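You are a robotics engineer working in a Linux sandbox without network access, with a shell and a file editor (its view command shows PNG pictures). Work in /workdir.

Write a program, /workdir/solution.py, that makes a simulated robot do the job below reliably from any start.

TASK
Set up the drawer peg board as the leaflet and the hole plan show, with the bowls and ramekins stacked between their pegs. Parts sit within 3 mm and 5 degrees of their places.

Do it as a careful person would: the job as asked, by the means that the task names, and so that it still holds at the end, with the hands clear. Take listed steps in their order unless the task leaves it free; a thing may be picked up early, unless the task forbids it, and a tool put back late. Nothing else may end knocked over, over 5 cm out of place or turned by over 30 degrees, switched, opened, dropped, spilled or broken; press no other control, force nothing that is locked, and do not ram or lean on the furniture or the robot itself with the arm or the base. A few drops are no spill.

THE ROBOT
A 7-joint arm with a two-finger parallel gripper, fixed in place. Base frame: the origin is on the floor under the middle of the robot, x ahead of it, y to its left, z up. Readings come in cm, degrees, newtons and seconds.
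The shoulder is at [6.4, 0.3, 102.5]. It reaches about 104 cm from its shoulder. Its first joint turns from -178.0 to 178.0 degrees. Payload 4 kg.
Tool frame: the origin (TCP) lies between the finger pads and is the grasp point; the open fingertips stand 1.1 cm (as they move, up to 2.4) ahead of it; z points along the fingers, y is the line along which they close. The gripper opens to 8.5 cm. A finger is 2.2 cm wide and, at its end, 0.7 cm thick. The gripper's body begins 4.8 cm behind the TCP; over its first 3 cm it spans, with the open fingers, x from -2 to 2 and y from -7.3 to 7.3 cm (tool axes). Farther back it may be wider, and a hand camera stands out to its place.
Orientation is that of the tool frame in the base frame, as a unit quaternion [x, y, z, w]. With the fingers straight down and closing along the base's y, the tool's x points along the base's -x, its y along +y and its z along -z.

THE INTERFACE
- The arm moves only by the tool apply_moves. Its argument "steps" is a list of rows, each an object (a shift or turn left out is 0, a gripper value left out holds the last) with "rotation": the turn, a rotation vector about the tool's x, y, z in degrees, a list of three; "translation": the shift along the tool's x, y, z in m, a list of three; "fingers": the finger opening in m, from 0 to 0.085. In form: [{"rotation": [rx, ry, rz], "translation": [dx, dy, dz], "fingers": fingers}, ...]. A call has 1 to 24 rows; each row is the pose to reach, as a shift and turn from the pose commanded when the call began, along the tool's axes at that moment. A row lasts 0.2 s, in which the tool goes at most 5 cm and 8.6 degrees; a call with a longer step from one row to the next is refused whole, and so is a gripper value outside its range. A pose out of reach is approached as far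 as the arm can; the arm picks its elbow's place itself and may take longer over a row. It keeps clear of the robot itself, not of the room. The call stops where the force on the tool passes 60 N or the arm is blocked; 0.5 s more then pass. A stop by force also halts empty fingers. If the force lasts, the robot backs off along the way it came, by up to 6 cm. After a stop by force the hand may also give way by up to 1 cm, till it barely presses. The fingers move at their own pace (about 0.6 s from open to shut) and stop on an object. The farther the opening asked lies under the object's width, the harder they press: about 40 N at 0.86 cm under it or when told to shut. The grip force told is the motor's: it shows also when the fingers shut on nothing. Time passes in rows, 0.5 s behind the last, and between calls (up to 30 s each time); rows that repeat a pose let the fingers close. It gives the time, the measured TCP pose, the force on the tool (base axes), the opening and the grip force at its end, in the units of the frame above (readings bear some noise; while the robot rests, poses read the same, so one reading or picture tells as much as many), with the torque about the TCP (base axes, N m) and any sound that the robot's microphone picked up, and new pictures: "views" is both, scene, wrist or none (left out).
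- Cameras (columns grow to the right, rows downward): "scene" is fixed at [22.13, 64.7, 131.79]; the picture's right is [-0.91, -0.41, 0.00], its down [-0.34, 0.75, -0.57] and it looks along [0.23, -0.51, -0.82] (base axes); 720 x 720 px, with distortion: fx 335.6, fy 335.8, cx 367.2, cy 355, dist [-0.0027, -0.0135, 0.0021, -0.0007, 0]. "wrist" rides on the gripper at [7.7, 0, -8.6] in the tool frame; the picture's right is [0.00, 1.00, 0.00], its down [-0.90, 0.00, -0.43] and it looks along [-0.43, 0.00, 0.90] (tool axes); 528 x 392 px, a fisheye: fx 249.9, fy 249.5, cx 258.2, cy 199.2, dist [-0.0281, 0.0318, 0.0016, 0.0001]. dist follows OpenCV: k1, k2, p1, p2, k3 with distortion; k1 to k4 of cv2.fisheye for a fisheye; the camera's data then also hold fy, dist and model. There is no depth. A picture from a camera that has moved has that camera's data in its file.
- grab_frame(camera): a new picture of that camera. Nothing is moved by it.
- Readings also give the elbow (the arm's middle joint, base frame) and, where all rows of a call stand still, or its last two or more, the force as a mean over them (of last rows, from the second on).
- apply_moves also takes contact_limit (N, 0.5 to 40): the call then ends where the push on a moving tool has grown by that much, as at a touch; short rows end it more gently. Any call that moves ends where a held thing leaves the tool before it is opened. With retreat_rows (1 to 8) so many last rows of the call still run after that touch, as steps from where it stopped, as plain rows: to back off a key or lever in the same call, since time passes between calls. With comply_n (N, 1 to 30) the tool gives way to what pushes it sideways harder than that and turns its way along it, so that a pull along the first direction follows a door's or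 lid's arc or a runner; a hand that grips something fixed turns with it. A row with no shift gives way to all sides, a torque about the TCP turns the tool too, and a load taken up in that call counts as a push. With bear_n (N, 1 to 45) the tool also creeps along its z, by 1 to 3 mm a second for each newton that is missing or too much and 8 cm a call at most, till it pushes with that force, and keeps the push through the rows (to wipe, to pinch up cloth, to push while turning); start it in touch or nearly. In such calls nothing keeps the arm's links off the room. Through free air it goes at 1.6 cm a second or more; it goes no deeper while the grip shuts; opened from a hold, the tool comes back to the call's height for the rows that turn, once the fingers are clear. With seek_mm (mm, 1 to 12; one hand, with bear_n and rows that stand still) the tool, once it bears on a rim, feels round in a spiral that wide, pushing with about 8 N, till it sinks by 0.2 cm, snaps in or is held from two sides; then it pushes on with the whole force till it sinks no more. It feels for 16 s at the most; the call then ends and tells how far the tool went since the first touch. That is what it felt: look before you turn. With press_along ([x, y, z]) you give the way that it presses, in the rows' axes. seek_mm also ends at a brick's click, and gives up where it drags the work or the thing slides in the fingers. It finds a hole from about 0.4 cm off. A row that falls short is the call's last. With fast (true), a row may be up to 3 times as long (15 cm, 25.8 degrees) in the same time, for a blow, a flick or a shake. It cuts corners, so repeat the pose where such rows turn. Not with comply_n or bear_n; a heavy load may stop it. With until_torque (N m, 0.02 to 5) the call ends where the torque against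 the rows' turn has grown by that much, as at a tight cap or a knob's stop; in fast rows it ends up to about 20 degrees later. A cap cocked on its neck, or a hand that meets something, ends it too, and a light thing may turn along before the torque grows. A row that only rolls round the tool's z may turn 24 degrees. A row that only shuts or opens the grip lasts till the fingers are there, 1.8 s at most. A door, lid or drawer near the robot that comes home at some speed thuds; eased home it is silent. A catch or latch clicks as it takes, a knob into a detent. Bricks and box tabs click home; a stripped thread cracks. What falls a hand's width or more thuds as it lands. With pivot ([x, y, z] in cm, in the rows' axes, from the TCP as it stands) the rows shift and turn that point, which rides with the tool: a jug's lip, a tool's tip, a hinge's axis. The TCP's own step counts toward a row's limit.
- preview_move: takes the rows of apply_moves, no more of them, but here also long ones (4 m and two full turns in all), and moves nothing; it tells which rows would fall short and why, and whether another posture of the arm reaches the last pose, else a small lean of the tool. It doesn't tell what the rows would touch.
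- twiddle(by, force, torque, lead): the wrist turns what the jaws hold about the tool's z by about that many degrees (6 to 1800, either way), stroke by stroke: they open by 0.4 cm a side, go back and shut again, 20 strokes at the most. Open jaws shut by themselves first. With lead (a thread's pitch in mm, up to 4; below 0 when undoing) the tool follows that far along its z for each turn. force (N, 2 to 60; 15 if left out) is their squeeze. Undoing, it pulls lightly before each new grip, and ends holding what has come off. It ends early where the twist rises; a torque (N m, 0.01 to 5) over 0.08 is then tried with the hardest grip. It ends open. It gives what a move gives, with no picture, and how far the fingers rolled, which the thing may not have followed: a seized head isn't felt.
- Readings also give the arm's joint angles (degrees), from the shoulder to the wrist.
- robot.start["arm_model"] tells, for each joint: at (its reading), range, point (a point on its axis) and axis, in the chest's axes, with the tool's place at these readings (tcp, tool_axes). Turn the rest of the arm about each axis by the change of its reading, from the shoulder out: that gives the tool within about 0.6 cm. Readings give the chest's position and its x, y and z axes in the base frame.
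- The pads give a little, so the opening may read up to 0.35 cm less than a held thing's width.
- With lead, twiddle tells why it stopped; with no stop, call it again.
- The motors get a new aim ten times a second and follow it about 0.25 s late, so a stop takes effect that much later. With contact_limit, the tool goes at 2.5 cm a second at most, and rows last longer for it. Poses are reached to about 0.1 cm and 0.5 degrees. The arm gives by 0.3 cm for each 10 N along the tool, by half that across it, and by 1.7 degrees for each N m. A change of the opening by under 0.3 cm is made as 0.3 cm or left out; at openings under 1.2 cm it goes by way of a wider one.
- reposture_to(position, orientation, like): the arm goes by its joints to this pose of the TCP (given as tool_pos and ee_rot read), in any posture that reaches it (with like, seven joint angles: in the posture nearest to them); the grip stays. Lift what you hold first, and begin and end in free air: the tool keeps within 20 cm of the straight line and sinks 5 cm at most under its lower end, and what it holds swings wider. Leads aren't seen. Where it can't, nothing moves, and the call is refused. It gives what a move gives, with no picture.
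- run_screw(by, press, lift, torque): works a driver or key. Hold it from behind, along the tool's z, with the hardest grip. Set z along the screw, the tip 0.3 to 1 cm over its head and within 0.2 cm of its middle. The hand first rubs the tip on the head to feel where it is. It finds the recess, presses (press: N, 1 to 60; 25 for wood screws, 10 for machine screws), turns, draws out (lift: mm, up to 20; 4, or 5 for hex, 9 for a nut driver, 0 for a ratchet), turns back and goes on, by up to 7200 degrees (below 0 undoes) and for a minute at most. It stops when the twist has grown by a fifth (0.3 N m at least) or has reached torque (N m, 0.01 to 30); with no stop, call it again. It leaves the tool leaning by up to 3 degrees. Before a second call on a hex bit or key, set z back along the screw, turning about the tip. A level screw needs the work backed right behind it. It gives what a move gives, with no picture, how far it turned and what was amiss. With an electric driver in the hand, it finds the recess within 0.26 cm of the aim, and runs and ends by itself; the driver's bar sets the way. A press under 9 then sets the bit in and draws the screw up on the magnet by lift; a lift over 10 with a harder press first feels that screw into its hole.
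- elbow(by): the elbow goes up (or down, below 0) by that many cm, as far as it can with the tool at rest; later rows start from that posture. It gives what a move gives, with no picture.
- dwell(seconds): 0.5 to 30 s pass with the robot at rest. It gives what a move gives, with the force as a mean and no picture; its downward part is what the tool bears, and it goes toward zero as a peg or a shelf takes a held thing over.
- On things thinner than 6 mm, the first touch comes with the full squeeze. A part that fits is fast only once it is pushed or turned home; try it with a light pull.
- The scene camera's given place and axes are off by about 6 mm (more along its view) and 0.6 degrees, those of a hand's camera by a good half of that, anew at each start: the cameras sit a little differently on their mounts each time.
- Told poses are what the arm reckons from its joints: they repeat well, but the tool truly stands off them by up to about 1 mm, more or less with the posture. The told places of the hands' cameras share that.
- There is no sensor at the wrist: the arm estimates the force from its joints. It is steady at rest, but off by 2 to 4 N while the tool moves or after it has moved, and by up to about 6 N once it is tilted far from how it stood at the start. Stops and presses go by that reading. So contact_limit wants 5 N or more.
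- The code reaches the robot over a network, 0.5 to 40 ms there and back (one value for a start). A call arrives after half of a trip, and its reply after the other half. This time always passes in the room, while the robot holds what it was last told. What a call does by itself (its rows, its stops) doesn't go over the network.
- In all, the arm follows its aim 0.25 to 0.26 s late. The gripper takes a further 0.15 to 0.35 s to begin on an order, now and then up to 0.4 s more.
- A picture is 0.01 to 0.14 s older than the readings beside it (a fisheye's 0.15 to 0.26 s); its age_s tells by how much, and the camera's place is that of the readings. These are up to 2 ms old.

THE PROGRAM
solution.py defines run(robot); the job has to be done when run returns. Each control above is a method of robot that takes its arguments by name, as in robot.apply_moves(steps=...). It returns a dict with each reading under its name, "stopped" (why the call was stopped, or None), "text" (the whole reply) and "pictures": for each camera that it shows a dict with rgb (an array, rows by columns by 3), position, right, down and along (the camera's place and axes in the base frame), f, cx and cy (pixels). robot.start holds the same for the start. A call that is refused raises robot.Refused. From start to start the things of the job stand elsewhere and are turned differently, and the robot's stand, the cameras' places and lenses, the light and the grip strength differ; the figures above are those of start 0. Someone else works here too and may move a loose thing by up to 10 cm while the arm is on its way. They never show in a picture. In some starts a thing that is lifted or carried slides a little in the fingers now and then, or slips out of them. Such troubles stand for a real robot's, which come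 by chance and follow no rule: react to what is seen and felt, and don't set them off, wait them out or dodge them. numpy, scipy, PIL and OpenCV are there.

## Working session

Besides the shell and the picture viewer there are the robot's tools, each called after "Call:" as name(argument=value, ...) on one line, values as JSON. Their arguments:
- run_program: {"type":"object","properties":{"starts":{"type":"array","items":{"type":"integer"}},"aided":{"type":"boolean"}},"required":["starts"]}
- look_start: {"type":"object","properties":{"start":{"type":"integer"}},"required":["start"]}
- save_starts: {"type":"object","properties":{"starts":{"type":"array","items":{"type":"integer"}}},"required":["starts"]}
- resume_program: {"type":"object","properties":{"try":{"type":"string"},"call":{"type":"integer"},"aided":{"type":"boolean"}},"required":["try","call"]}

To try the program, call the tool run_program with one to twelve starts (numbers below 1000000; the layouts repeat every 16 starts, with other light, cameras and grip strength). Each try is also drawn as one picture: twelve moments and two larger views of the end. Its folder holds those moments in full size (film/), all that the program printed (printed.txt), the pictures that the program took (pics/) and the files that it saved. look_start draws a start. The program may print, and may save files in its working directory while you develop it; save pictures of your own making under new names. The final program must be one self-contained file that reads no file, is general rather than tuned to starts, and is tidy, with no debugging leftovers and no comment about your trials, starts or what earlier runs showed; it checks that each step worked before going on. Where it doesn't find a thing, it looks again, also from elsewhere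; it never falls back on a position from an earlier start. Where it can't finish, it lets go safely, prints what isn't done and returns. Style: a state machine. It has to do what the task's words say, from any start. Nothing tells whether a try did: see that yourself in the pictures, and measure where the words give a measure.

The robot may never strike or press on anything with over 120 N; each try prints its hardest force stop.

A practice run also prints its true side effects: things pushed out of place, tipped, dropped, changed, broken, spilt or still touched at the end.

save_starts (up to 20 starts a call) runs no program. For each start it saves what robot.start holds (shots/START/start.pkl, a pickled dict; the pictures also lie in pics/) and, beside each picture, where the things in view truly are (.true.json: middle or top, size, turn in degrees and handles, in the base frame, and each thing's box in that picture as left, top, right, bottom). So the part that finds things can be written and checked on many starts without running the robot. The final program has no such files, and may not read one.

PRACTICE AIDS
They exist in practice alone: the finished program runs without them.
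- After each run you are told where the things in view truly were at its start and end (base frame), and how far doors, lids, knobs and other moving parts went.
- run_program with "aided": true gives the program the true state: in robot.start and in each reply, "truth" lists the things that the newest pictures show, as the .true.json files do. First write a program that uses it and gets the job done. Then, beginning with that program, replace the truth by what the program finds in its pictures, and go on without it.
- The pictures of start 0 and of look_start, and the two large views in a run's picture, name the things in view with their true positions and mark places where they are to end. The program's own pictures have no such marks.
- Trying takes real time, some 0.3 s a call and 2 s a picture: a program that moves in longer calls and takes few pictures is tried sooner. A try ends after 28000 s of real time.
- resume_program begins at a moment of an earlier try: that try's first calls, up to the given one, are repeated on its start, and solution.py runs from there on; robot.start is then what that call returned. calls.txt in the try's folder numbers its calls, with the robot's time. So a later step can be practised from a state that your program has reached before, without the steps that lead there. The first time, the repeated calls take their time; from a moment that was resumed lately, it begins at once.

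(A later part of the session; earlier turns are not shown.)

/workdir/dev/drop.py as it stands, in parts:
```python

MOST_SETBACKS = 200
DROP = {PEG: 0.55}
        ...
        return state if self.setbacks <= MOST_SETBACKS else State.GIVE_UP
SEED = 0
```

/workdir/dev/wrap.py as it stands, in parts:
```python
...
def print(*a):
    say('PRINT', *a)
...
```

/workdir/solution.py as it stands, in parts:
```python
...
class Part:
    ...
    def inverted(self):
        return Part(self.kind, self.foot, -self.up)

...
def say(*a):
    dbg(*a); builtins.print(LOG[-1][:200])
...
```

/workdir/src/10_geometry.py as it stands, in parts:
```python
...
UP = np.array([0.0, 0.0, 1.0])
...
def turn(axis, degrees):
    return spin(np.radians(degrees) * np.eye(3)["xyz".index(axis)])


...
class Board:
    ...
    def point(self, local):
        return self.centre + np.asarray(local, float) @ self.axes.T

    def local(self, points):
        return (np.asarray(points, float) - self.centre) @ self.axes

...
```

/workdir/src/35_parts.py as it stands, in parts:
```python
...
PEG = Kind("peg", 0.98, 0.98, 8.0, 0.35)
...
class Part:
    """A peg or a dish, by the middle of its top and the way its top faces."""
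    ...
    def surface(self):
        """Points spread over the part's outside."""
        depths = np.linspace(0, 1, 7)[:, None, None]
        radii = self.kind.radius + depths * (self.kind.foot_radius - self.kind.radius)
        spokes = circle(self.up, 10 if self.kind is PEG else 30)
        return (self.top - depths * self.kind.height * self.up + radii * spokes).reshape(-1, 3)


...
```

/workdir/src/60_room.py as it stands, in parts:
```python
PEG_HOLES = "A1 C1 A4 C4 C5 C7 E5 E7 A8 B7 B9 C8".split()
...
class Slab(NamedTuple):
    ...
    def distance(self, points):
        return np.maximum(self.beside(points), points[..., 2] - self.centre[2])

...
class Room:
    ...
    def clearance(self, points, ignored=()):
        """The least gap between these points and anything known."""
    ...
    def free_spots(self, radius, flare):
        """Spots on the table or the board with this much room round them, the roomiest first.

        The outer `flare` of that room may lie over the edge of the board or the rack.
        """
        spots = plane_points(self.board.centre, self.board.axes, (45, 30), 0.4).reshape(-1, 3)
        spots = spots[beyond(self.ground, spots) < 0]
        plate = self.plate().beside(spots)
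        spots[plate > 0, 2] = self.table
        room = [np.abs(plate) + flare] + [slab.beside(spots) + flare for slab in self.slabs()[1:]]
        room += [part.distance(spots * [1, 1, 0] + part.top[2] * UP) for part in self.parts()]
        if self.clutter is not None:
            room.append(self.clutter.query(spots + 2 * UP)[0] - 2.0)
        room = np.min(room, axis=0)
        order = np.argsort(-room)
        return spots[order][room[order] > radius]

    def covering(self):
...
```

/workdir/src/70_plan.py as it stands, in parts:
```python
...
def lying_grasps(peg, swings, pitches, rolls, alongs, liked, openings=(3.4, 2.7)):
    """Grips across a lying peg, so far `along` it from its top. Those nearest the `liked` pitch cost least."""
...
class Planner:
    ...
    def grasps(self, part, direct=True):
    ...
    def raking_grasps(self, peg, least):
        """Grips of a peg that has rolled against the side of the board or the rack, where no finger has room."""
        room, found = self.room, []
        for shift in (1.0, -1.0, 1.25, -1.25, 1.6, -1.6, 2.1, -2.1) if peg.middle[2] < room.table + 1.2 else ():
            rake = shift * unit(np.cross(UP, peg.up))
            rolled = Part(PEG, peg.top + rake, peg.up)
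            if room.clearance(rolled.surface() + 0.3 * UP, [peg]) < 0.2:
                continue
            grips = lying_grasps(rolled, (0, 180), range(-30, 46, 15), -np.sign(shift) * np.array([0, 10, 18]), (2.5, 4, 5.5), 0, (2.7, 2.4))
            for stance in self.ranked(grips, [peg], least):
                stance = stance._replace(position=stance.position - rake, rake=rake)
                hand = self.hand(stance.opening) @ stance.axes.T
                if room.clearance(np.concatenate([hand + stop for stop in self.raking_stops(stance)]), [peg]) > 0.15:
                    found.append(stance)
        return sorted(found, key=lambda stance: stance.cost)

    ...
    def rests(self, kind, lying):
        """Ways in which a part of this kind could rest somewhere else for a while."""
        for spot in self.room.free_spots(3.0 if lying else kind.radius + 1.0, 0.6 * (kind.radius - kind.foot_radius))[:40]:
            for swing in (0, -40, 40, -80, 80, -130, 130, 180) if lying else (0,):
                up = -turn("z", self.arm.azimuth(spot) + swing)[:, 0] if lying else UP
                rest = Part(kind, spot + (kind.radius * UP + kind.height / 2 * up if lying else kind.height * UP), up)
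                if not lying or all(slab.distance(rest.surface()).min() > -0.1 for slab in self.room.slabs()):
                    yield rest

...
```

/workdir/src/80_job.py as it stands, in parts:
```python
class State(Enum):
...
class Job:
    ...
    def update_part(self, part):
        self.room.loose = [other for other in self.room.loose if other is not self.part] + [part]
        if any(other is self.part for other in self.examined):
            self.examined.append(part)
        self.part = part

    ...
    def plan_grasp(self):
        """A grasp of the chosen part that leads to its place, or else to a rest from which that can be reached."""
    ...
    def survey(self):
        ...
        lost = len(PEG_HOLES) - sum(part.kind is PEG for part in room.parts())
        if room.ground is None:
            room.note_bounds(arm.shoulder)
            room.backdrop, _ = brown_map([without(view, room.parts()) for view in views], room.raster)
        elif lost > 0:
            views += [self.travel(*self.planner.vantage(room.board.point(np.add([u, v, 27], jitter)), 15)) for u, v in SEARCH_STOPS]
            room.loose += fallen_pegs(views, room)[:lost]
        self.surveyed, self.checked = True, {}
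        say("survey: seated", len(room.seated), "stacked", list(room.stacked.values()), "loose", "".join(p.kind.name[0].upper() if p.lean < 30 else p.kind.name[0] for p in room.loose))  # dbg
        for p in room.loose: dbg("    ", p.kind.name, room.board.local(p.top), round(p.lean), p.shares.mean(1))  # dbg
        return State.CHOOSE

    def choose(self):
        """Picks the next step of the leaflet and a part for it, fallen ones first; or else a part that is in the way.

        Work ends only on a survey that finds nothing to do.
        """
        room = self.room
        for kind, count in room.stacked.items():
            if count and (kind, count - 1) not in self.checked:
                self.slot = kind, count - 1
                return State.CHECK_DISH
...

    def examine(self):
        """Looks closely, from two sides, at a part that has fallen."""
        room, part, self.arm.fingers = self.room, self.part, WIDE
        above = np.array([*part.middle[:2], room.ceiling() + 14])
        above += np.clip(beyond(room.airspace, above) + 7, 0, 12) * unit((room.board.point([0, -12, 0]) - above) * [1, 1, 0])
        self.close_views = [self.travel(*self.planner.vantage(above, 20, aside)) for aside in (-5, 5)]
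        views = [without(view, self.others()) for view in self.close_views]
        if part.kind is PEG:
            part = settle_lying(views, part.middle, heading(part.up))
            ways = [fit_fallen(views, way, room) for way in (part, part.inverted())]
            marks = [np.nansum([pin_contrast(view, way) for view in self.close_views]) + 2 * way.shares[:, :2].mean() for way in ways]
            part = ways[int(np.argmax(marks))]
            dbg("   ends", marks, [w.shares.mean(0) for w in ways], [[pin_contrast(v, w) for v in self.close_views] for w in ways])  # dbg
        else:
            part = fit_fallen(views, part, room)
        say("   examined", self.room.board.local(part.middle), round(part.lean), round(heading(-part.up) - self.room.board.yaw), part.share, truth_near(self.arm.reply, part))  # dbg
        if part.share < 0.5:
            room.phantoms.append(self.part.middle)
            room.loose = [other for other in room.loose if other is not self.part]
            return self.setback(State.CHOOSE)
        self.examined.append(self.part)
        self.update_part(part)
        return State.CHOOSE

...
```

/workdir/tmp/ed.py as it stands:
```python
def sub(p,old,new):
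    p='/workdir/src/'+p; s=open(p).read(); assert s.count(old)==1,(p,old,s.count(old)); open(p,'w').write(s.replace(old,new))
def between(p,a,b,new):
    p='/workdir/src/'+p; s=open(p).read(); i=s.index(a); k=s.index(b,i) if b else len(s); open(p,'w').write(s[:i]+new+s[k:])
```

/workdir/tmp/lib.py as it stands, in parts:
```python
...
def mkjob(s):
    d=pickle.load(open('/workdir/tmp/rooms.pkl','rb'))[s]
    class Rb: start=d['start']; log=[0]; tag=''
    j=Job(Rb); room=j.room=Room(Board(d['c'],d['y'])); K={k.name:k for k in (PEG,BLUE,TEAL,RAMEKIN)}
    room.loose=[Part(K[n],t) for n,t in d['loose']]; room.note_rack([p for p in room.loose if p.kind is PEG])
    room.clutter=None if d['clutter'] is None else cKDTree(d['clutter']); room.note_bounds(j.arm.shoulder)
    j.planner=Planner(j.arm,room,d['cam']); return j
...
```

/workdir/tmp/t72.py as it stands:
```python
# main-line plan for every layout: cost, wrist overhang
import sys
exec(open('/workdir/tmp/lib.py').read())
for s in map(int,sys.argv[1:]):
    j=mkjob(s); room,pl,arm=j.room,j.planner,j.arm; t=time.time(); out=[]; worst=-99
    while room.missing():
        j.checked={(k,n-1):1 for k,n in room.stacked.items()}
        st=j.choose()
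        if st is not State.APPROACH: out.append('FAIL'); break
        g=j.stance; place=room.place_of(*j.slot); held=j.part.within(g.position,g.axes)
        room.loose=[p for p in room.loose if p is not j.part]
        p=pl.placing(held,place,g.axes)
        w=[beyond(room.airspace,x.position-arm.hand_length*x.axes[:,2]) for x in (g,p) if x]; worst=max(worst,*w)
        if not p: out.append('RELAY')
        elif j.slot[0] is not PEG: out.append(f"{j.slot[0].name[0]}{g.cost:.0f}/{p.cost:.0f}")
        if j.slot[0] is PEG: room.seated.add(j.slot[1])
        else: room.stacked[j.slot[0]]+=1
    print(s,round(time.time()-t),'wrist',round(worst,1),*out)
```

```bash
cd /workdir && cat > tmp/t75.py <<'E'
exec(open('/workdir/tmp/lib.py').read())
for s,u,v,a in ((8,-19.49,-5.6,-90),(3,-19.49,-6.7,90),(13,-19.49,-6.5,90),(6,-19.49,5.9,-90),(15,-24.4,1.5,71)):
    j=mkjob(s); room=j.room; B=room.board; pl=j.planner
    room.loose=[p for p in room.loose if p.kind is not PEG]; room.seated=set(PEG_HOLES[:11]); j.slot=PEG,'C8'
    up=turn('z',a+B.yaw)[:,0]; peg=Part(PEG,B.point([u,v,-.52])+4*up,up); room.loose.append(peg)
    near=[p for p in room.loose if p.kind is not PEG and p.distance(peg.surface()).min()<7]
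    print(s,[(p.kind.name,B.local(p.top).round(0),round(p.distance(peg.surface()).min(),1),len(pl.grasps(p)),len(list(pl.rests(p.kind,False)))) for p in near],len(pl.grasps(peg,False)))
    for p in near:
        j.part=p; print('   plan',j.plan_grasp() is not None,[(B.local(r.top)[:2].round(0).tolist(),round(room.clearance(r.surface()+UP,[p]),1)) for r in pl.rests(p.kind,False)][:6])
    room.loose=[p for p in room.loose if not any(p is q for q in near)]
    print('   without',len(pl.grasps(peg,False)))
E
python3 tmp/t75.py
```

```text
8 [('blue bowl', array([-26.,  -8.,   4.]), np.float64(1.8), 9, 0), ('blue bowl', array([-26.,   7.,   4.]), np.float64(5.8), 9, 0)] 0
   plan False []
   plan False []
   without 54
3 [('blue bowl', array([-27., -12.,   3.]), np.float64(2.5), 7, 0)] 0
   plan False []
   without 0
13 [('blue bowl', array([-28.,  -7.,   4.]), np.float64(3.3), 10, 0)] 0
   plan False []
   without 66
6 [('blue bowl', array([-27.,  -6.,   4.]), np.float64(5.7), 12, 0), ('blue bowl', array([-28.,   9.,   4.]), np.float64(3.8), 9, 0)] 0
   plan False []
   plan False []
   without 202
15 [('blue bowl', array([-29., -12.,   4.]), np.float64(5.3), 10, 0), ('blue bowl', array([-28.,   5.,   4.]), np.float64(0.1), 11, 0)] 0
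   plan False []
   plan False []
   without 40
```

```bash
cd /workdir && cat > tmp/e1.py <<'E'
exec(open('/workdir/tmp/ed.py').read())
sub('70_plan.py','''            grips = lying_grasps(rolled, (0, 180), range(-30, 46, 15), -np.sign(shift) * np.array([0, 10, 18]), (2.5, 4, 5.5), 0, (2.7, 2.4))
''','''            rolls = -np.sign(shift) * np.array([0, 10, 18])
            grips = lying_grasps(rolled, (0, 180), range(-30, 46, 15), rolls, np.linspace(1.2, 6.8, 5), 0, (2.7, 2.4))
''')
sub('70_plan.py','0.6 * (kind.radius - kind.foot_radius))[:40]','kind.radius - kind.foot_radius)')
sub('60_room.py','(45, 30), 0.4)','(45, 30), 1)')
sub('60_room.py','''        room = np.min(room, axis=0)
        order = np.argsort(-room)
        return spots[order][room[order] > radius]
''','''        room, chosen = np.min(room, axis=0), []
        while len(chosen) < 40 and room.max() > radius:
            chosen.append(spots[room.argmax()])
            room[np.linalg.norm(spots - chosen[-1], axis=1) < 2.4] = 0.0
        return chosen
''')
E
python3 tmp/e1.py; python3 tmp/t75.py
```

```text
8 [('blue bowl', array([-26.,  -8.,   4.]), np.float64(1.8), 9, 3), ('blue bowl', array([-26.,   7.,   4.]), np.float64(5.8), 9, 3)] 0
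   plan True [([-10.0, 6.0], 1.5), ([-12.0, -15.0], 0.8), ([-9.0, -15.0], 0.8)]
   plan True [([-10.0, 6.0], 1.5), ([-12.0, -15.0], 0.8), ([-9.0, -15.0], 0.8)]
   without 120
3 [('blue bowl', array([-27., -12.,   3.]), np.float64(2.5), 7, 5)] 0
   plan True [([-10.0, 6.0], 1.5), ([-12.0, -16.0], 1.0), ([-9.0, -16.0], 0.9), ([5.0, -15.0], 0.8), ([-0.0, -15.0], 0.8)]
   without 0
13 [('blue bowl', array([-28.,  -7.,   4.]), np.float64(3.3), 10, 1)] 0
   plan True [([-10.0, 6.0], 1.5)]
   without 138
6 [('blue bowl', array([-27.,  -6.,   4.]), np.float64(5.7), 12, 2), ('blue bowl', array([-28.,   9.,   4.]), np.float64(3.8), 9, 2)] 0
   plan True [([39.0, -2.0], 1.5), ([-10.0, 6.0], 1.5)]
   plan True [([39.0, -2.0], 1.5), ([-10.0, 6.0], 1.5)]
   without 318
15 [('blue bowl', array([-29., -12.,   4.]), np.float64(5.3), 10, 2), ('blue bowl', array([-28.,   5.,   4.]), np.float64(0.1), 11, 2)] 0
   plan True [([-10.0, 6.0], 1.5), ([16.0, -15.0], 0.8)]
   plan True [([-10.0, 6.0], 1.5), ([16.0, -15.0], 0.8)]
   without 40
```

```bash
cd /workdir && cat > tmp/e1.py <<'E'
exec(open('/workdir/tmp/ed.py').read())
between('80_job.py','''        hindering = [part''','''        for self.part in in_the_way or''','''        crowded = np.concatenate([part.surface() for part in [place, *wanted] if part is place or part.lean > 10])
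        hindering = [part for part in parts if part.kind is not place.kind and part.distance(crowded).min() < 5
                     and (part.kind is not PEG or part.lean > 10)]
''')
E
python3 tmp/e1.py; python3 - <<'E'
s=open('/workdir/dev/drop.py').read()
s=s.replace("MOST_SETBACKS = 200","MOST_SETBACKS = 80")
s=s.replace("    def choose(self):\n","""    def examine(self):
        state = super().examine()
        if self.part.kind is PEG and any(p is self.part for p in self.room.loose) and not self.drops['swap'] and self.rng.random() < 0.12:
            self.drops['swap'] += 1; say('   SWAPPED'); self.update_part(self.part.inverted())
        return state
    def choose(self):
        if len(self.robot.log) > 950: return State.PARK
""")
s=s.replace("SEED = 0","SEED = 1")
open('/workdir/dev/drop.py','w').write(s)
E
sed -i 's/^        say("survey: seated"/        dbg("survey: seated"/' src/80_job.py; python3 tmp/t72.py 4 && ./build.sh dev/drop.py && python3 -c "exec(open('solution.py').read())"
```

```text
4 15 wrist 0.0 b5/1 b1/1 t3/2 t3/4 t2/4 r0/5 r0/3 r5/3
```

Call:
run_program(starts=[1,2,4,6,8,12], aided=true)

```text
start 1: the program ran to its end; ended at 1927 s after 990 calls; force stops 0; side effects: none; picture: runs/033_start1/film.png
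truly, at the start (base frame, cm): drawer peg board middle [43.8, 36.5, 74.7], turned -47.0 degrees; drawer peg middle [19.0, 38.7, 78.9], turned -50.0 degrees; drawer peg middle [21.7, 35.5, 78.9], turned -50.0 degrees; drawer peg middle [24.4, 32.3, 78.9], turned -50.0 degrees; drawer peg middle [27.1, 29.1, 78.9], turned -50.0 degrees; drawer peg middle [29.8, 25.9, 78.9], turned -50.0 degrees; drawer peg middle [32.5, 22.6, 78.9], turned -50.0 degrees; drawer peg middle [35.2, 19.4, 78.9], turned -50.0 degrees; drawer peg middle [37.9, 16.2, 78.9], turned -50.0 degrees; drawer peg middle [40.6, 13.0, 78.9], turned -50.0 degrees; drawer peg middle [43.3, 9.8, 78.9], turned -50.0 degrees; drawer peg middle [46.0, 6.5, 78.9], turned -50.0 degrees; drawer peg middle [48.7, 3.3, 78.9], turned -50.0 degrees; blue dessert bowl middle [18.4, 51.6, 76.6], turned -45.0 degrees; blue dessert bowl middle [29.5, 60.5, 76.6], turned -43.0 degrees; teal dip bowl middle [58.1, 13.9, 76.0], turned 128.0 degrees
truly, at the end (base frame, cm): drawer peg board middle [43.8, 36.5, 74.7], turned -47.0 degrees; drawer peg middle [27.2, 43.0, 79.0], turned 156.0 degrees; drawer peg middle [33.1, 48.5, 79.0], turned -89.0 degrees; drawer peg middle [49.9, 42.2, 79.0], turned -113.0 degrees; drawer peg middle [35.3, 34.2, 79.0], turned -28.0 degrees; drawer peg middle [41.3, 39.6, 79.0], turned 22.0 degrees; drawer peg middle [44.0, 36.7, 79.0], turned 86.0 degrees; drawer peg middle [49.4, 30.9, 79.0], turned 18.0 degrees; drawer peg middle [55.3, 36.3, 79.0], turned -20.0 degrees; drawer peg middle [46.2, 22.4, 79.0], turned -14.0 degrees; drawer peg middle [46.5, 28.1, 79.0], turned 8.0 degrees; drawer peg middle [51.9, 22.3, 79.0], turned 0.0 degrees; drawer peg middle [48.7, 3.3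, 78.9], turned -50.0 degrees; blue dessert bowl middle [13.9, 45.6, 76.6], turned 41.0 degrees; blue dessert bowl middle [29.3, 59.9, 76.6], turned -26.0 degrees; teal dip bowl middle [58.1, 13.9, 76.0], turned 128.0 degrees
mined [-24.33  -3.94  -0.52] 90 -81 0.97 ['truth-mine [-0.08  0.02  0.01] tilt 90']
   relay to [-28.     1.    -0.52]
   examined [-27.91   0.87  -0.52] 90 199 1.0 ['truth-mine [-0.06 -0.    0.01] tilt 90']
   probed -0.03
   miss depth 0.05
   miss depth 0.05
   miss depth 0.02
   relay to [ 1.  -1.   2.5]
   halted: DROPPED
   TRUE peg [ -5.6 -14.4   0.7] tilt 85
   examined [ -5.51 -14.96   0.98] 90 87 0.83 ['truth-mine [-0.02  0.13 -0.23] tilt 85']
   relay to [-28.     1.    -0.52]
   examined [-27.98   0.77  -0.52] 90 199 1.0 ['truth-mine [-0.01  0.03 -0.03] tilt 90']
   probed -0.03
   miss depth -0.0
   miss depth 0.05
   miss depth 0.06
   miss depth 0.04
   miss depth 0.04
   miss depth 0.04
   miss depth 0.02
   miss depth 0.09
   miss depth 0.01
   relay to [-28.     1.    -0.52]
   setback RELEASE 378
   TRUE peg [-28.4   0.5  -0.5] tilt 90
   examined [-27.8    0.69  -0.52] 90 199 1.0 ['truth-mine [-0.09  0.09  0.01] tilt 90']
   SWAPPED
   moved peg None
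   setback APPROACH 418
   TRUE peg [-24.1   8.8  -0.5] tilt 90
   examined [-24.15   8.36  -0.52] 90 75 1.0 ['truth-mine [-0.08 -0.01  0.01] tilt 90']
   relay to [12.    5.    0.98]
   examined [12.23  5.6   0.98] 90 161 0.91 ['truth-mine [-0.07  0.07  0.01] tilt 90']
   probed -0.09
   miss depth 0.07
   miss depth 0.06
   miss depth 0.08
   relay to [ 8.  -1.   2.5]
   slid peg 0.16 531
   halted: DROPPED
   TRUE peg [2.1 4.9 1. ] tilt 90
   relay to [-27.   5.   1.]
   examined [2.12 5.41 0.98] 90 -84 0.92 ['truth-mine [-0.05  0.11 -0.01] tilt 90']
   relay to [5.   0.   0.98]
   examined [ 5.01 -0.03  0.98] 90 166 0.97 ['truth-mine [-0.    0.11 -0.01] tilt 90']
   probed 0.01
   halted: DROPPED
   TRUE peg [16.8  0.3  1. ] tilt 90
   examined [16.6   0.68  0.98] 90 -60 0.97 ['truth-mine [0.01 0.06 0.02] tilt 90']
   relay to [14.   -2.    0.98]
   examined [13.89 -1.5   0.98] 90 206 0.92 ['truth-mine [-0.04  0.09  0.02] tilt 90']
   probed -0.07
   miss depth -0.01
   miss depth 0.05
   miss depth 0.07
   miss depth 0.06
   miss depth 0.06
   miss depth 0.07
   miss depth 0.08
   miss depth 0.09
   miss depth 0.05
   relay to [13.    4.    0.98]
   setback RELEASE 909
   TRUE peg [12.7  4.6  1. ] tilt 90
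   examined [13.23  4.4   0.98] 90 158 0.98 ['truth-mine [-0.01  0.11  0.  ] tilt 90']
   probed -0.06
   miss depth 0.01
   miss depth 0.05
   miss depth 0.02
PRINT Not done: peg in C8, blue bowl 1, blue bowl 2, teal bowl 1, teal bowl 2, teal bowl 3, ramekin 1, ramekin 2, ramekin 3.

start 2: the program ran to its end; ended at 478 s after 219 calls; force stops 0; side effects: none; picture: runs/033_start2/film.png
truly, at the start (base frame, cm): drawer peg board middle [47.7, 31.4, 74.7], turned -44.0 degrees; drawer peg middle [14.9, 36.4, 78.9], turned -42.0 degrees; drawer peg middle [18.0, 33.6, 78.9], turned -42.0 degrees; drawer peg middle [21.1, 30.7, 78.9], turned -42.0 degrees; drawer peg middle [24.2, 27.9, 78.9], turned -42.0 degrees; drawer peg middle [27.3, 25.1, 78.9], turned -42.0 degrees; drawer peg middle [30.4, 22.3, 78.9], turned -42.0 degrees; drawer peg middle [33.5, 19.4, 78.9], turned -42.0 degrees; drawer peg middle [36.6, 16.6, 78.9], turned -42.0 degrees; drawer peg middle [39.7, 13.8, 78.9], turned -42.0 degrees; drawer peg middle [42.8, 11.0, 78.9], turned -42.0 degrees; drawer peg middle [46.0, 8.1, 78.9], turned -42.0 degrees; drawer peg middle [49.1, 5.3, 78.9], turned -42.0 degrees; blue dessert bowl middle [23.3, 47.2, 76.6], turned -54.0 degrees; blue dessert bowl middle [34.2, 57.3, 76.6], turned 41.0 degrees; teal dip bowl middle [60.5, 8.8, 76.0], turned -45.0 degrees
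truly, at the end (base frame, cm): drawer peg board middle [47.7, 31.4, 74.7], turned -44.0 degrees; drawer peg middle [14.9, 36.4, 78.9], turned -42.0 degrees; drawer peg middle [18.0, 33.6, 78.9], turned -42.0 degrees; drawer peg middle [21.1, 30.7, 78.9], turned -42.0 degrees; drawer peg middle [28.9, 32.5, 76.0], turned -42.0 degrees; drawer peg middle [27.3, 25.1, 78.9], turned -42.0 degrees; drawer peg middle [30.4, 22.3, 78.9], turned -42.0 degrees; drawer peg middle [33.5, 19.4, 78.9], turned -42.0 degrees; drawer peg middle [36.6, 16.6, 78.9], turned -42.0 degrees; drawer peg middle [39.7, 13.8, 78.9], turned -42.0 degrees; drawer peg middle [42.8, 11.0, 78.9], turned -42.0 degrees; drawer peg middle [46.0, 8.1, 78.9], turned -42.0 degrees; drawer peg middle [49.1, 5.3, 78.9], turned -42.0 degrees; blue dessert bowl middle [23.3, 47.2, 76.6], turned -54.0 degrees; blue dessert bowl middle [34.2, 57.3, 76.6], turned 41.0 degrees; teal dip bowl middle [60.5, 8.8, 76.0], turned -45.0 degrees
   halted: DROPPED
   TRUE peg [-14.4 -12.4   0.5] tilt 71
   examined [-14.4  -11.97   0.75] 71 -88 0.88 ['truth-mine [ 0.04 -0.01 -0.12] tilt 71']
   setback CHOOSE 76
   TRUE peg [-14.4 -12.4   0.5] tilt 71
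   examined [-14.4  -11.98   0.77] 71 -88 0.91 ['truth-mine [ 0.04  0.02 -0.14] tilt 71']
   setback CHOOSE 112
   TRUE peg [-14.4 -12.4   0.5] tilt 71
   examined [-14.4  -12.01   0.82] 70 -88 0.89 ['truth-mine [ 0.06  0.02 -0.16] tilt 71']
   setback CHOOSE 147
   TRUE peg [-14.4 -12.4   0.5] tilt 71
   examined [-14.39 -11.97   0.71] 71 -89 0.89 ['truth-mine [ 0.03  0.   -0.07] tilt 71']
   setback CHOOSE 183
   TRUE peg [-14.4 -12.4   0.4] tilt 71
   examined [-14.39 -11.98   0.73] 71 -88 0.91 ['truth-mine [ 0.03  0.01 -0.12] tilt 71']
PRINT Not done: peg in A1, peg in C1, peg in A4, peg in C4, peg in C5, peg in C7, peg in E5, peg in E7, peg in A8, peg in B7, peg in B9, peg in C8, blue bowl 1, blue bowl 2, teal bowl 1, teal bowl 2,

start 4: the program ran to its end; ended at 1476 s after 764 calls; force stops 0; side effects: none; picture: runs/033_start4/film.png
truly, at the start (base frame, cm): drawer peg board middle [41.5, 49.5, 74.7], turned -45.0 degrees; drawer peg middle [9.1, 49.7, 78.9], turned -43.0 degrees; drawer peg middle [12.2, 46.9, 78.9], turned -43.0 degrees; drawer peg middle [15.3, 44.0, 78.9], turned -43.0 degrees; drawer peg middle [18.4, 41.2, 78.9], turned -43.0 degrees; drawer peg middle [21.5, 38.3, 78.9], turned -43.0 degrees; drawer peg middle [24.6, 35.5, 78.9], turned -43.0 degrees; drawer peg middle [27.6, 32.6, 78.9], turned -43.0 degrees; drawer peg middle [30.7, 29.8, 78.9], turned -43.0 degrees; drawer peg middle [33.8, 27.0, 78.9], turned -43.0 degrees; drawer peg middle [36.9, 24.1, 78.9], turned -43.0 degrees; drawer peg middle [40.0, 21.3, 78.9], turned -43.0 degrees; drawer peg middle [43.1, 18.4, 78.9], turned -43.0 degrees; blue dessert bowl middle [15.9, 61.6, 76.6], turned -44.0 degrees; blue dessert bowl middle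 [29.3, 75.1, 76.6], turned -44.0 degrees; teal dip bowl middle [52.1, 22.6, 76.0], turned -57.0 degrees
truly, at the end (base frame, cm): drawer peg board middle [41.5, 49.5, 74.7], turned -45.0 degrees; drawer peg middle [50.2, 41.1, 79.0], turned 41.0 degrees; drawer peg middle [30.4, 61.1, 79.0], turned -81.0 degrees; drawer peg middle [24.7, 55.4, 79.0], turned -77.0 degrees; drawer peg middle [50.1, 35.5, 79.0], turned -72.0 degrees; drawer peg middle [38.9, 52.5, 79.0], turned -81.0 degrees; drawer peg middle [33.2, 46.9, 79.0], turned -106.0 degrees; drawer peg middle [41.7, 49.6, 79.0], turned 72.0 degrees; drawer peg middle [47.4, 55.3, 79.0], turned -34.0 degrees; drawer peg middle [47.3, 44.0, 79.0], turned 19.0 degrees; drawer peg middle [53.0, 49.7, 79.0], turned 140.0 degrees; drawer peg middle [44.5, 35.5, 79.0], turned 32.0 degrees; drawer peg middle [44.5, 41.2, 79.0], turned 145.0 degrees; blue dessert bowl middle [15.9, 61.6, 76.6], turned -44.0 degrees; blue dessert bowl middle [29.3, 75.1, 76.6], turned -44.0 degrees; teal dip bowl middle [52.1, 22.6, 76.0], turned -57.0 degrees
   halted: DROPPED
   TRUE peg [0. 1. 1.] tilt 90
   examined [-0.05  1.66  0.98] 90 -82 1.0 ['truth-mine [-0.08 -0.11  0.04] tilt 90']
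   probed -0.08
   halted: DROPPED
   TRUE peg [17.4 12.8  0.4] tilt 103
   examined [17.21 13.4   0.29] 103 -65 0.91 ['truth-mine [-0.12 -0.09 -0.02] tilt 103']
   relay to [ 9.   -6.    0.98]
   examined [ 8.87 -6.48  0.98] 90 171 1.0 ['truth-mine [-0.11 -0.06  0.01] tilt 90']
   probed 0.02
   halted: DROPPED
   TRUE peg [ 16.8 -14.7   0.3] tilt 78
   examined [ 16.86 -14.06   0.44] 80 -81 0.88 ['truth-mine [-0.13 -0.02 -0.09] tilt 78']
   relay to [31.   -1.   -0.52]
   examined [31.09 -1.15 -0.52] 90 -9 0.95 ['truth-mine [-0.11 -0.01  0.08] tilt 90']
   probed 0.13
   halted: DROPPED
   TRUE peg [ 11.2 -15.   -0.4] tilt 90
   examined [ 10.86 -15.26  -0.52] 90 50 0.88 ['truth-mine [-0.06 -0.09  0.08] tilt 90']
   relay to [31.   -1.   -0.52]
   examined [30.97 -1.19 -0.52] 90 -9 0.97 ['truth-mine [-0.11  0.    0.08] tilt 90']
   probed 0.02
   halted: DROPPED
   TRUE peg [ 9.6 -5.4  1. ] tilt 90
   examined [ 9.2  -5.61  0.98] 90 34 0.91 ['truth-mine [-0.06 -0.03  0.04] tilt 90']
   relay to [31.   -1.   -0.52]
   examined [30.97 -1.19 -0.52] 90 -9 0.94 ['truth-mine [-0.13  0.01  0.04] tilt 90']
   probed -0.03
   miss depth 0.03
   miss depth 0.03
   miss depth 0.04
   miss depth 0.16
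   miss depth 0.08
   miss depth 0.17
   miss depth 0.05
   miss depth 0.15
   miss depth -0.04
   relay to [31.   -1.   -0.52]
   setback RELEASE 679
   TRUE peg [31.3 -1.3 -0.5] tilt 90
   examined [30.87 -1.12 -0.52] 90 -9 0.97 ['truth-mine [-0.11 -0.06  0.03] tilt 90']
   probed 0.01
   setback CHECK_PEG 743
PRINT Not done: blue bowl 1, blue bowl 2, teal bowl 1, teal bowl 2, teal bowl 3, ramekin 1, ramekin 2, ramekin 3.

start 6: the program ran to its end; ended at 1930 s after 983 calls; force stops 0; side effects: none; picture: runs/033_start6/film.png
truly, at the start (base frame, cm): drawer peg board middle [54.1, 5.3, 74.7], turned -92.0 degrees; drawer peg middle [36.0, 28.6, 78.9], turned -90.0 degrees; drawer peg middle [36.0, 24.4, 78.9], turned -90.0 degrees; drawer peg middle [36.0, 20.2, 78.9], turned -90.0 degrees; drawer peg middle [36.0, 16.0, 78.9], turned -90.0 degrees; drawer peg middle [36.1, 11.8, 78.9], turned -90.0 degrees; drawer peg middle [36.1, 7.6, 78.9], turned -90.0 degrees; drawer peg middle [36.1, 3.4, 78.9], turned -90.0 degrees; drawer peg middle [36.2, -0.8, 78.9], turned -90.0 degrees; drawer peg middle [36.2, -5.0, 78.9], turned -90.0 degrees; drawer peg middle [36.2, -9.2, 78.9], turned -90.0 degrees; drawer peg middle [36.3, -13.4, 78.9], turned -90.0 degrees; drawer peg middle [36.3, -17.6, 78.9], turned -90.0 degrees; blue dessert bowl middle [49.1, 32.5, 76.6], turned -92.0 degrees; blue dessert bowl middle [64.5, 33.5, 76.6], turned -90.0 degrees; teal dip bowl middle [49.6, -20.6, 76.0], turned -107.0 degrees
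truly, at the end (base frame, cm): drawer peg board middle [54.1, 5.3, 74.7], turned -92.0 degrees; drawer peg middle [36.0, 28.6, 78.9], turned -90.0 degrees; drawer peg middle [54.8, 21.4, 79.0], turned -32.0 degrees; drawer peg middle [46.9, 21.5, 79.0], turned -172.0 degrees; drawer peg middle [36.0, 16.0, 78.9], turned -90.0 degrees; drawer peg middle [54.5, 9.4, 79.0], turned 152.0 degrees; drawer peg middle [46.5, 9.6, 79.0], turned -166.0 degrees; drawer peg middle [54.4, 5.3, 79.0], turned -84.0 degrees; drawer peg middle [54.2, -2.7, 79.0], turned 89.0 degrees; drawer peg middle [62.4, 5.1, 79.0], turned -23.0 degrees; drawer peg middle [62.1, -3.0, 79.0], turned -16.0 degrees; drawer peg middle [46.0, -6.5, 79.0], turned -52.0 degrees; drawer peg middle [50.2, -2.5, 79.0], turned 179.0 degrees; blue dessert bowl middle [48.5, 39.4, 76.6], turned -99.0 degrees; blue dessert bowl middle [64.5, 33.5, 76.6], turned -90.0 degrees; teal dip bowl middle [49.6, -20.6, 76.0], turned -107.0 degrees
3.85  -1.09  -0.52] 90 150 1.0 ['truth-mine [-0.02 -0.02  0.02] tilt 90']
   relay to [-33.    -7.    -0.52]
   examined [-32.79  -7.26  -0.52] 90 214 1.0 ['truth-mine [0.01 0.06 0.02] tilt 90']
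   probed -0.07
   relay to [7.  0.  2.5]
   halted: DROPPED
   TRUE peg [-3.9  2.5  1. ] tilt 90
   examined [-3.71  3.    0.98] 90 259 1.0 ['truth-mine [-0.04  0.08  0.07] tilt 90']
   relay to [-34.    -7.    -0.52]
   examined [-34.13  -6.78  -0.52] 90 215 1.0 ['truth-mine [-0.09 -0.03  0.07] tilt 90']
   probed -0.03
   miss depth 0.0
   miss depth 0.04
   relay to [-34.  -7.   1.]
   halted: DROPPED
   TRUE peg [ 6.9 -9.4  1. ] tilt 90
   examined [ 6.97 -8.89  0.98] 90 271 0.95 ['truth-mine [-0.02  0.07  0.03] tilt 90']
   relay to [10.   -1.    0.98]
   examined [10.11 -0.93  0.98] 90 167 1.0 ['truth-mine [-0.01  0.07  0.03] tilt 90']
   SWAPPED
   relay to [10.   -1.    0.98]
   examined [ 9.84 -1.33  0.98] 90 -13 0.94 ['truth-mine [-0.06  0.06  0.03] tilt 90']
   relay to [10.   -1.    0.98]
   examined [10.09 -1.3   0.98] 90 166 0.98 ['truth-mine [-0.05  0.04  0.03] tilt 90']
   probed -0.01
   halted: DROPPED
   TRUE peg [  6.9 -13.8  -0.5] tilt 90
   examined [  6.49 -13.7   -0.52] 90 -17 0.77 ['truth-mine [0.04 0.05 0.06] tilt 90']
   setback GRASP 653
   TRUE peg [  6.9 -13.8  -0.5] tilt 90
   examined [  6.48 -13.71  -0.52] 90 -16 0.82 ['truth-mine [0.03 0.04 0.04] tilt 90']
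   setback GRASP 697
   TRUE peg [  6.9 -13.8  -0.4] tilt 90
   examined [  6.49 -13.71  -0.52] 90 -17 0.82 ['truth-mine [0.03 0.05 0.08] tilt 90']
   relay to [11.   -7.    0.98]
   examined [10.94 -6.66  0.98] 90 4 0.95 ['truth-mine [-0.05  0.04  0.08] tilt 90']
   halted: stopped in row 4: the held thing left the tool; the commanded pose is now the measured one
   TRUE peg [ 9.9 -7.5  1. ] tilt 90
   examined [10.19 -7.89  0.98] 90 120 0.97 ['truth-mine [-0.06  0.    0.03] tilt 90']
   relay to [13.   -5.    0.98]
   examined [13.13 -4.65  0.98] 90 163 0.98 ['truth-mine [-0.03  0.    0.03] tilt 90']
   probed -0.03
   halted: DROPPED
   TRUE peg [ 3.6 -0.5  1.1] tilt 90
   examined [ 3.31 -0.09  0.98] 90 -52 1.0 ['truth-mine [-0.03  0.    0.07] tilt 90']
   relay to [10.   -4.    0.98]
   examined [10.39 -4.37  0.98] 90 216 0.98 ['truth-mine [-0.05  0.04  0.07] tilt 90']
   probed -0.1
   miss depth 0.01
   miss depth 0.02
   miss depth 0.03
PRINT Not done: peg in B9, peg in C8, blue bowl 1, blue bowl 2, teal bowl 1, teal bowl 2, teal bowl 3, ramekin 1, ramekin 2, ramekin 3.

start 8: the program ran to its end; ended at 2034 s after 1023 calls; force stops 0; side effects: none; picture: runs/033_start8/film.png
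truly, at the start (base frame, cm): drawer peg board middle [49.4, 38.3, 74.7], turned -46.0 degrees; drawer peg middle [17.1, 40.7, 78.9], turned -44.0 degrees; drawer peg middle [20.1, 37.8, 78.9], turned -44.0 degrees; drawer peg middle [23.2, 34.9, 78.9], turned -44.0 degrees; drawer peg middle [26.2, 31.9, 78.9], turned -44.0 degrees; drawer peg middle [29.2, 29.0, 78.9], turned -44.0 degrees; drawer peg middle [32.2, 26.1, 78.9], turned -44.0 degrees; drawer peg middle [35.2, 23.1, 78.9], turned -44.0 degrees; drawer peg middle [38.2, 20.2, 78.9], turned -44.0 degrees; drawer peg middle [41.2, 17.3, 78.9], turned -44.0 degrees; drawer peg middle [44.2, 14.3, 78.9], turned -44.0 degrees; drawer peg middle [47.2, 11.4, 78.9], turned -44.0 degrees; drawer peg middle [50.2, 8.5, 78.9], turned -44.0 degrees; blue dessert bowl middle [25.5, 51.6, 76.6], turned -45.0 degrees; blue dessert bowl middle [36.1, 62.2, 76.6], turned -45.0 degrees; teal dip bowl middle [62.2, 13.6, 76.0], turned -58.0 degrees
truly, at the end (base frame, cm): drawer peg board middle [49.4, 38.3, 74.7], turned -46.0 degrees; drawer peg middle [31.8, 34.6, 75.0], turned -137.0 degrees; drawer peg middle [57.8, 24.2, 79.0], turned -128.0 degrees; drawer peg middle [32.6, 44.5, 79.0], turned -137.0 degrees; drawer peg middle [38.4, 50.0, 79.0], turned -91.0 degrees; drawer peg middle [46.8, 41.4, 79.0], turned -66.0 degrees; drawer peg middle [41.0, 35.8, 79.0], turned -1.0 degrees; drawer peg middle [49.6, 38.5, 79.0], turned -133.0 degrees; drawer peg middle [55.3, 44.1, 79.0], turned -83.0 degrees; drawer peg middle [55.1, 32.7, 79.0], turned -22.0 degrees; drawer peg middle [60.8, 38.3, 79.0], turned -6.0 degrees; drawer peg middle [52.2, 24.3, 79.0], turned 0.0 degrees; drawer peg middle [52.2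, 30.0, 79.0], turned -27.0 degrees; blue dessert bowl middle [25.4, 51.6, 76.6], turned -45.0 degrees; blue dessert bowl middle [36.1, 62.2, 76.6], turned -45.0 degrees; teal dip bowl middle [62.2, 13.6, 76.0], turned -58.0 degrees
 depth 0.07
   miss depth 0.06
   halted: DROPPED
   halted: DROPPED
   TRUE peg [-7.  -8.9  1. ] tilt 90
   examined [-7.18 -8.63  0.98] 90 101 0.89 ['truth-mine [-0.4  -0.73  0.06] tilt 90']
   probed 0.79
   relay to [ 6.   -0.    0.98]
   examined [6.16 0.09 0.98] 90 161 1.0 ['truth-mine [0.1  0.03 0.08] tilt 90']
   probed -0.0
   halted: DROPPED
   TRUE peg [11.8 -9.8  1.1] tilt 90
   examined [ 11.45 -10.36   0.98] 90 60 0.97 ['truth-mine [ 0.14 -0.    0.09] tilt 90']
   relay to [ 8.   -0.    0.98]
   examined [7.86 0.03 0.98] 90 160 0.98 ['truth-mine [0.06 0.05 0.09] tilt 90']
   probed -0.04
   halted: DROPPED
   halted: DROPPED
   TRUE peg [ 1.4 15.5 -0.5] tilt 90
   examined [ 1.15 15.94 -0.52] 90 -64 0.91 ['truth-mine [0.   0.01 0.04] tilt 90']
   relay to [ 4.   -5.    0.98]
   examined [ 4.06 -5.    0.98] 90 164 1.0 ['truth-mine [0.07 0.06 0.04] tilt 90']
   probed -0.06
   miss depth 0.05
   miss depth 0.04
   miss depth 0.06
   halted: stopped in row 11: the held thing left the tool; the commanded pose is now the measured one
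   TRUE peg [ -4.1 -12.8  -0.5] tilt 90
   examined [ -3.53 -12.81  -0.32] 97 194 0.74 ['truth-mine [-0.01  0.14 -0.2 ] tilt 90']
   setback GRASP 645
   TRUE peg [ -4.1 -13.1  -0.4] tilt 90
   examined [ -3.62 -13.08  -0.52] 90 190 0.98 ['truth-mine [ 0.08 -0.    0.12] tilt 90']
   raked [ 0.38 -2.07  0.  ]
   relay to [ -0.   -15.    -0.52]
   examined [ -0.06 -14.96  -0.52] 90 7 0.94 ['truth-mine [0.04 0.07 0.12] tilt 90']
   probed 0.04
   miss depth 0.04
   miss depth 0.04
   miss depth 0.03
   miss depth 0.06
   miss depth 0.22
   miss depth -0.01
   miss depth -0.06
   miss depth -0.01
   miss depth 0.21
   relay to [ -6.   -15.    -0.52]
   setback RELEASE 805
   TRUE peg [ -6.5 -14.7  -0.5] tilt 90
   examined [ -6.04 -14.84  -0.52] 90 176 1.0 ['truth-mine [0.13 0.04 0.05] tilt 90']
   halted: stopped in row 4: the held thing left the tool; the commanded pose is now the measured one
   TRUE peg [ -7.8 -13.9  -0.4] tilt 90
   examined [ -7.34 -14.1   -0.52] 90 176 1.0 ['truth-mine [0.12 0.08 0.07] tilt 90']
   probed -0.0
   miss depth -0.02
   miss depth -0.1
   miss depth 0.12
   miss depth 0.01
   miss depth 0.03
   miss depth -0.0
   miss depth 0.14
   miss depth 0.03
   miss depth 0.01
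   relay to [ -9.   -15.    -0.52]
   setback RELEASE 990
   TRUE peg [ -9.5 -15.4  -0.4] tilt 90
PRINT Not done: peg in C8, blue bowl 1, blue bowl 2, teal bowl 1, teal bowl 2, teal bowl 3, ramekin 1, ramekin 2, ramekin 3.

start 12: the program ran to its end; ended at 1827 s after 957 calls; force stops 0; side effects: pb peg10 on the floor; pressed on wally- with the arm or base; picture: runs/033_start12/film.png
truly, at the start (base frame, cm): drawer peg board middle [51.6, 11.0, 74.7], turned -91.0 degrees; drawer peg middle [32.5, 31.7, 78.9], turned -88.0 degrees; drawer peg middle [32.6, 27.5, 78.9], turned -88.0 degrees; drawer peg middle [32.7, 23.3, 78.9], turned -88.0 degrees; drawer peg middle [32.8, 19.1, 78.9], turned -88.0 degrees; drawer peg middle [32.9, 14.9, 78.9], turned -88.0 degrees; drawer peg middle [33.0, 10.7, 78.9], turned -88.0 degrees; drawer peg middle [33.2, 6.5, 78.9], turned -88.0 degrees; drawer peg middle [33.3, 2.3, 78.9], turned -88.0 degrees; drawer peg middle [33.4, -1.9, 78.9], turned -88.0 degrees; drawer peg middle [33.5, -6.1, 78.9], turned -88.0 degrees; drawer peg middle [33.6, -10.3, 78.9], turned -88.0 degrees; drawer peg middle [33.7, -14.5, 78.9], turned -88.0 degrees; blue dessert bowl middle [44.5, 38.5, 76.6], turned -90.0 degrees; blue dessert bowl middle [57.9, 37.8, 76.6], turned -89.0 degrees; teal dip bowl middle [45.4, -15.2, 76.0], turned -11.0 degrees
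truly, at the end (base frame, cm): drawer peg board middle [51.6, 11.0, 74.7], turned -91.0 degrees; drawer peg middle [32.5, 31.7, 78.9], turned -88.0 degrees; drawer peg middle [44.3, 27.2, 79.0], turned 112.0 degrees; drawer peg middle [52.3, 27.0, 79.0], turned -130.0 degrees; drawer peg middle [59.9, 10.8, 79.0], turned -111.0 degrees; drawer peg middle [44.0, 15.2, 79.0], turned -132.0 degrees; drawer peg middle [52.0, 15.0, 79.0], turned 178.0 degrees; drawer peg middle [51.9, 11.0, 79.0], turned 38.0 degrees; drawer peg middle [51.7, 2.9, 79.0], turned 106.0 degrees; drawer peg middle [59.7, 2.8, 79.0], turned -27.0 degrees; drawer peg middle [43.7, -0.9, 79.0], turned -62.0 degrees; drawer peg middle [31.6, -0.7, 1.0], turned 83.0 degrees; drawer peg middle [47.7, 3.1, 79.0], turned -63.0 degrees; blue dessert bowl middle [44.5, 38.5, 76.6], turned -90.0 degrees; blue dessert bowl middle [57.9, 37.8, 76.6], turned -89.0 degrees; teal dip bowl middle [45.4, -15.2, 76.0], turned -11.0 degrees
] tilt 90']
   relay to [-7.   -0.    0.98]
   examined [-6.93 -0.13  0.98] 90 193 0.98 ['truth-mine [-0.01  0.01 -0.03] tilt 90']
   probed -0.04
   miss depth 0.05
   miss depth 0.03
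   miss depth -0.01
   halted: DROPPED
   halted: DROPPED
   TRUE peg [-2.1 -4.6  1. ] tilt 90
   examined [-2.2  -4.19  0.98] 90 -83 0.95 ['truth-mine [ 0.05 -0.03 -0.02] tilt 90']
   relay to [ 6.   -0.    0.98]
   examined [ 6.07 -0.26  0.98] 90 178 1.0 ['truth-mine [-0.01 -0.02 -0.02] tilt 90']
   SWAPPED
   probed 0.91
   relay to [ 6.   -0.    0.98]
   examined [6.03 0.   0.98] 90 177 0.98 ['truth-mine [ 0.    0.07 -0.04] tilt 90']
   probed -0.06
   miss depth 0.06
   miss depth 0.02
   halted: DROPPED
   TRUE peg [ 3.3 -4.6  1. ] tilt 90
   examined [ 3.31 -4.1   0.98] 90 268 0.92 ['truth-mine [-0.01 -0.   -0.  ] tilt 90']
   relay to [ 8.   -0.    0.98]
   examined [8.08 0.02 0.98] 90 176 0.88 ['truth-mine [ 0.04 -0.   -0.  ] tilt 90']
   halted: stopped in row 4: the arm was blocked (upper arm on something outside); the commanded pose is now the measured one
   TRUE peg [7.6 0.1 1. ] tilt 90
   examined [8.08 0.07 0.98] 90 176 0.94 ['truth-mine [-0.01  0.01 -0.01] tilt 90']
   probed -0.01
   miss depth 0.05
   miss depth 0.02
   miss depth 0.04
   halted: DROPPED
   TRUE peg [11.2 -4.4  1. ] tilt 90
   examined [11.42 -3.98  0.98] 90 245 0.97 ['truth-mine [ 0.01 -0.    0.01] tilt 90']
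   relay to [10.    2.    0.98]
   examined [10.    1.86  0.98] 90 173 0.98 ['truth-mine [ 0.03 -0.06  0.01] tilt 90']
   halted: stopped in row 6: the arm was blocked (upper arm on something outside); the commanded pose is now the measured one
   TRUE peg [9.6 1.9 1. ] tilt 90
   examined [9.99 1.87 0.98] 90 173 1.0 ['truth-mine [ 0.02 -0.06 -0.01] tilt 90']
   halted: stopped in row 5: the arm was blocked (upper arm on something outside); the commanded pose is now the measured one
   TRUE peg [9.5 1.9 1. ] tilt 90
   examined [10.    1.86  0.98] 90 173 1.0 ['truth-mine [ 0.03 -0.03 -0.01] tilt 90']
   probed -0.0
   miss depth 0.04
   halted: DROPPED
   TRUE peg [ 11.9 -13.    1. ] tilt 91
   TRUE peg [ 12.2 -20.  -74.5] tilt 90
   examined [ 11.91 -13.45   0.98] 90 93 0.89 ['truth-mine [-0.07  0.   -0.02] tilt 91']
   relay to [13.    4.    0.98]
   examined [13.01  4.02  0.98] 90 170 0.95 ['truth-mine [-0.01  0.02 -0.02] tilt 90']
   probed 0.01
PRINT Not done: peg in B9, peg in C8, blue bowl 1, blue bowl 2, teal bowl 1, teal bowl 2, teal bowl 3, ramekin 1, ramekin 2, ramekin 3.
```

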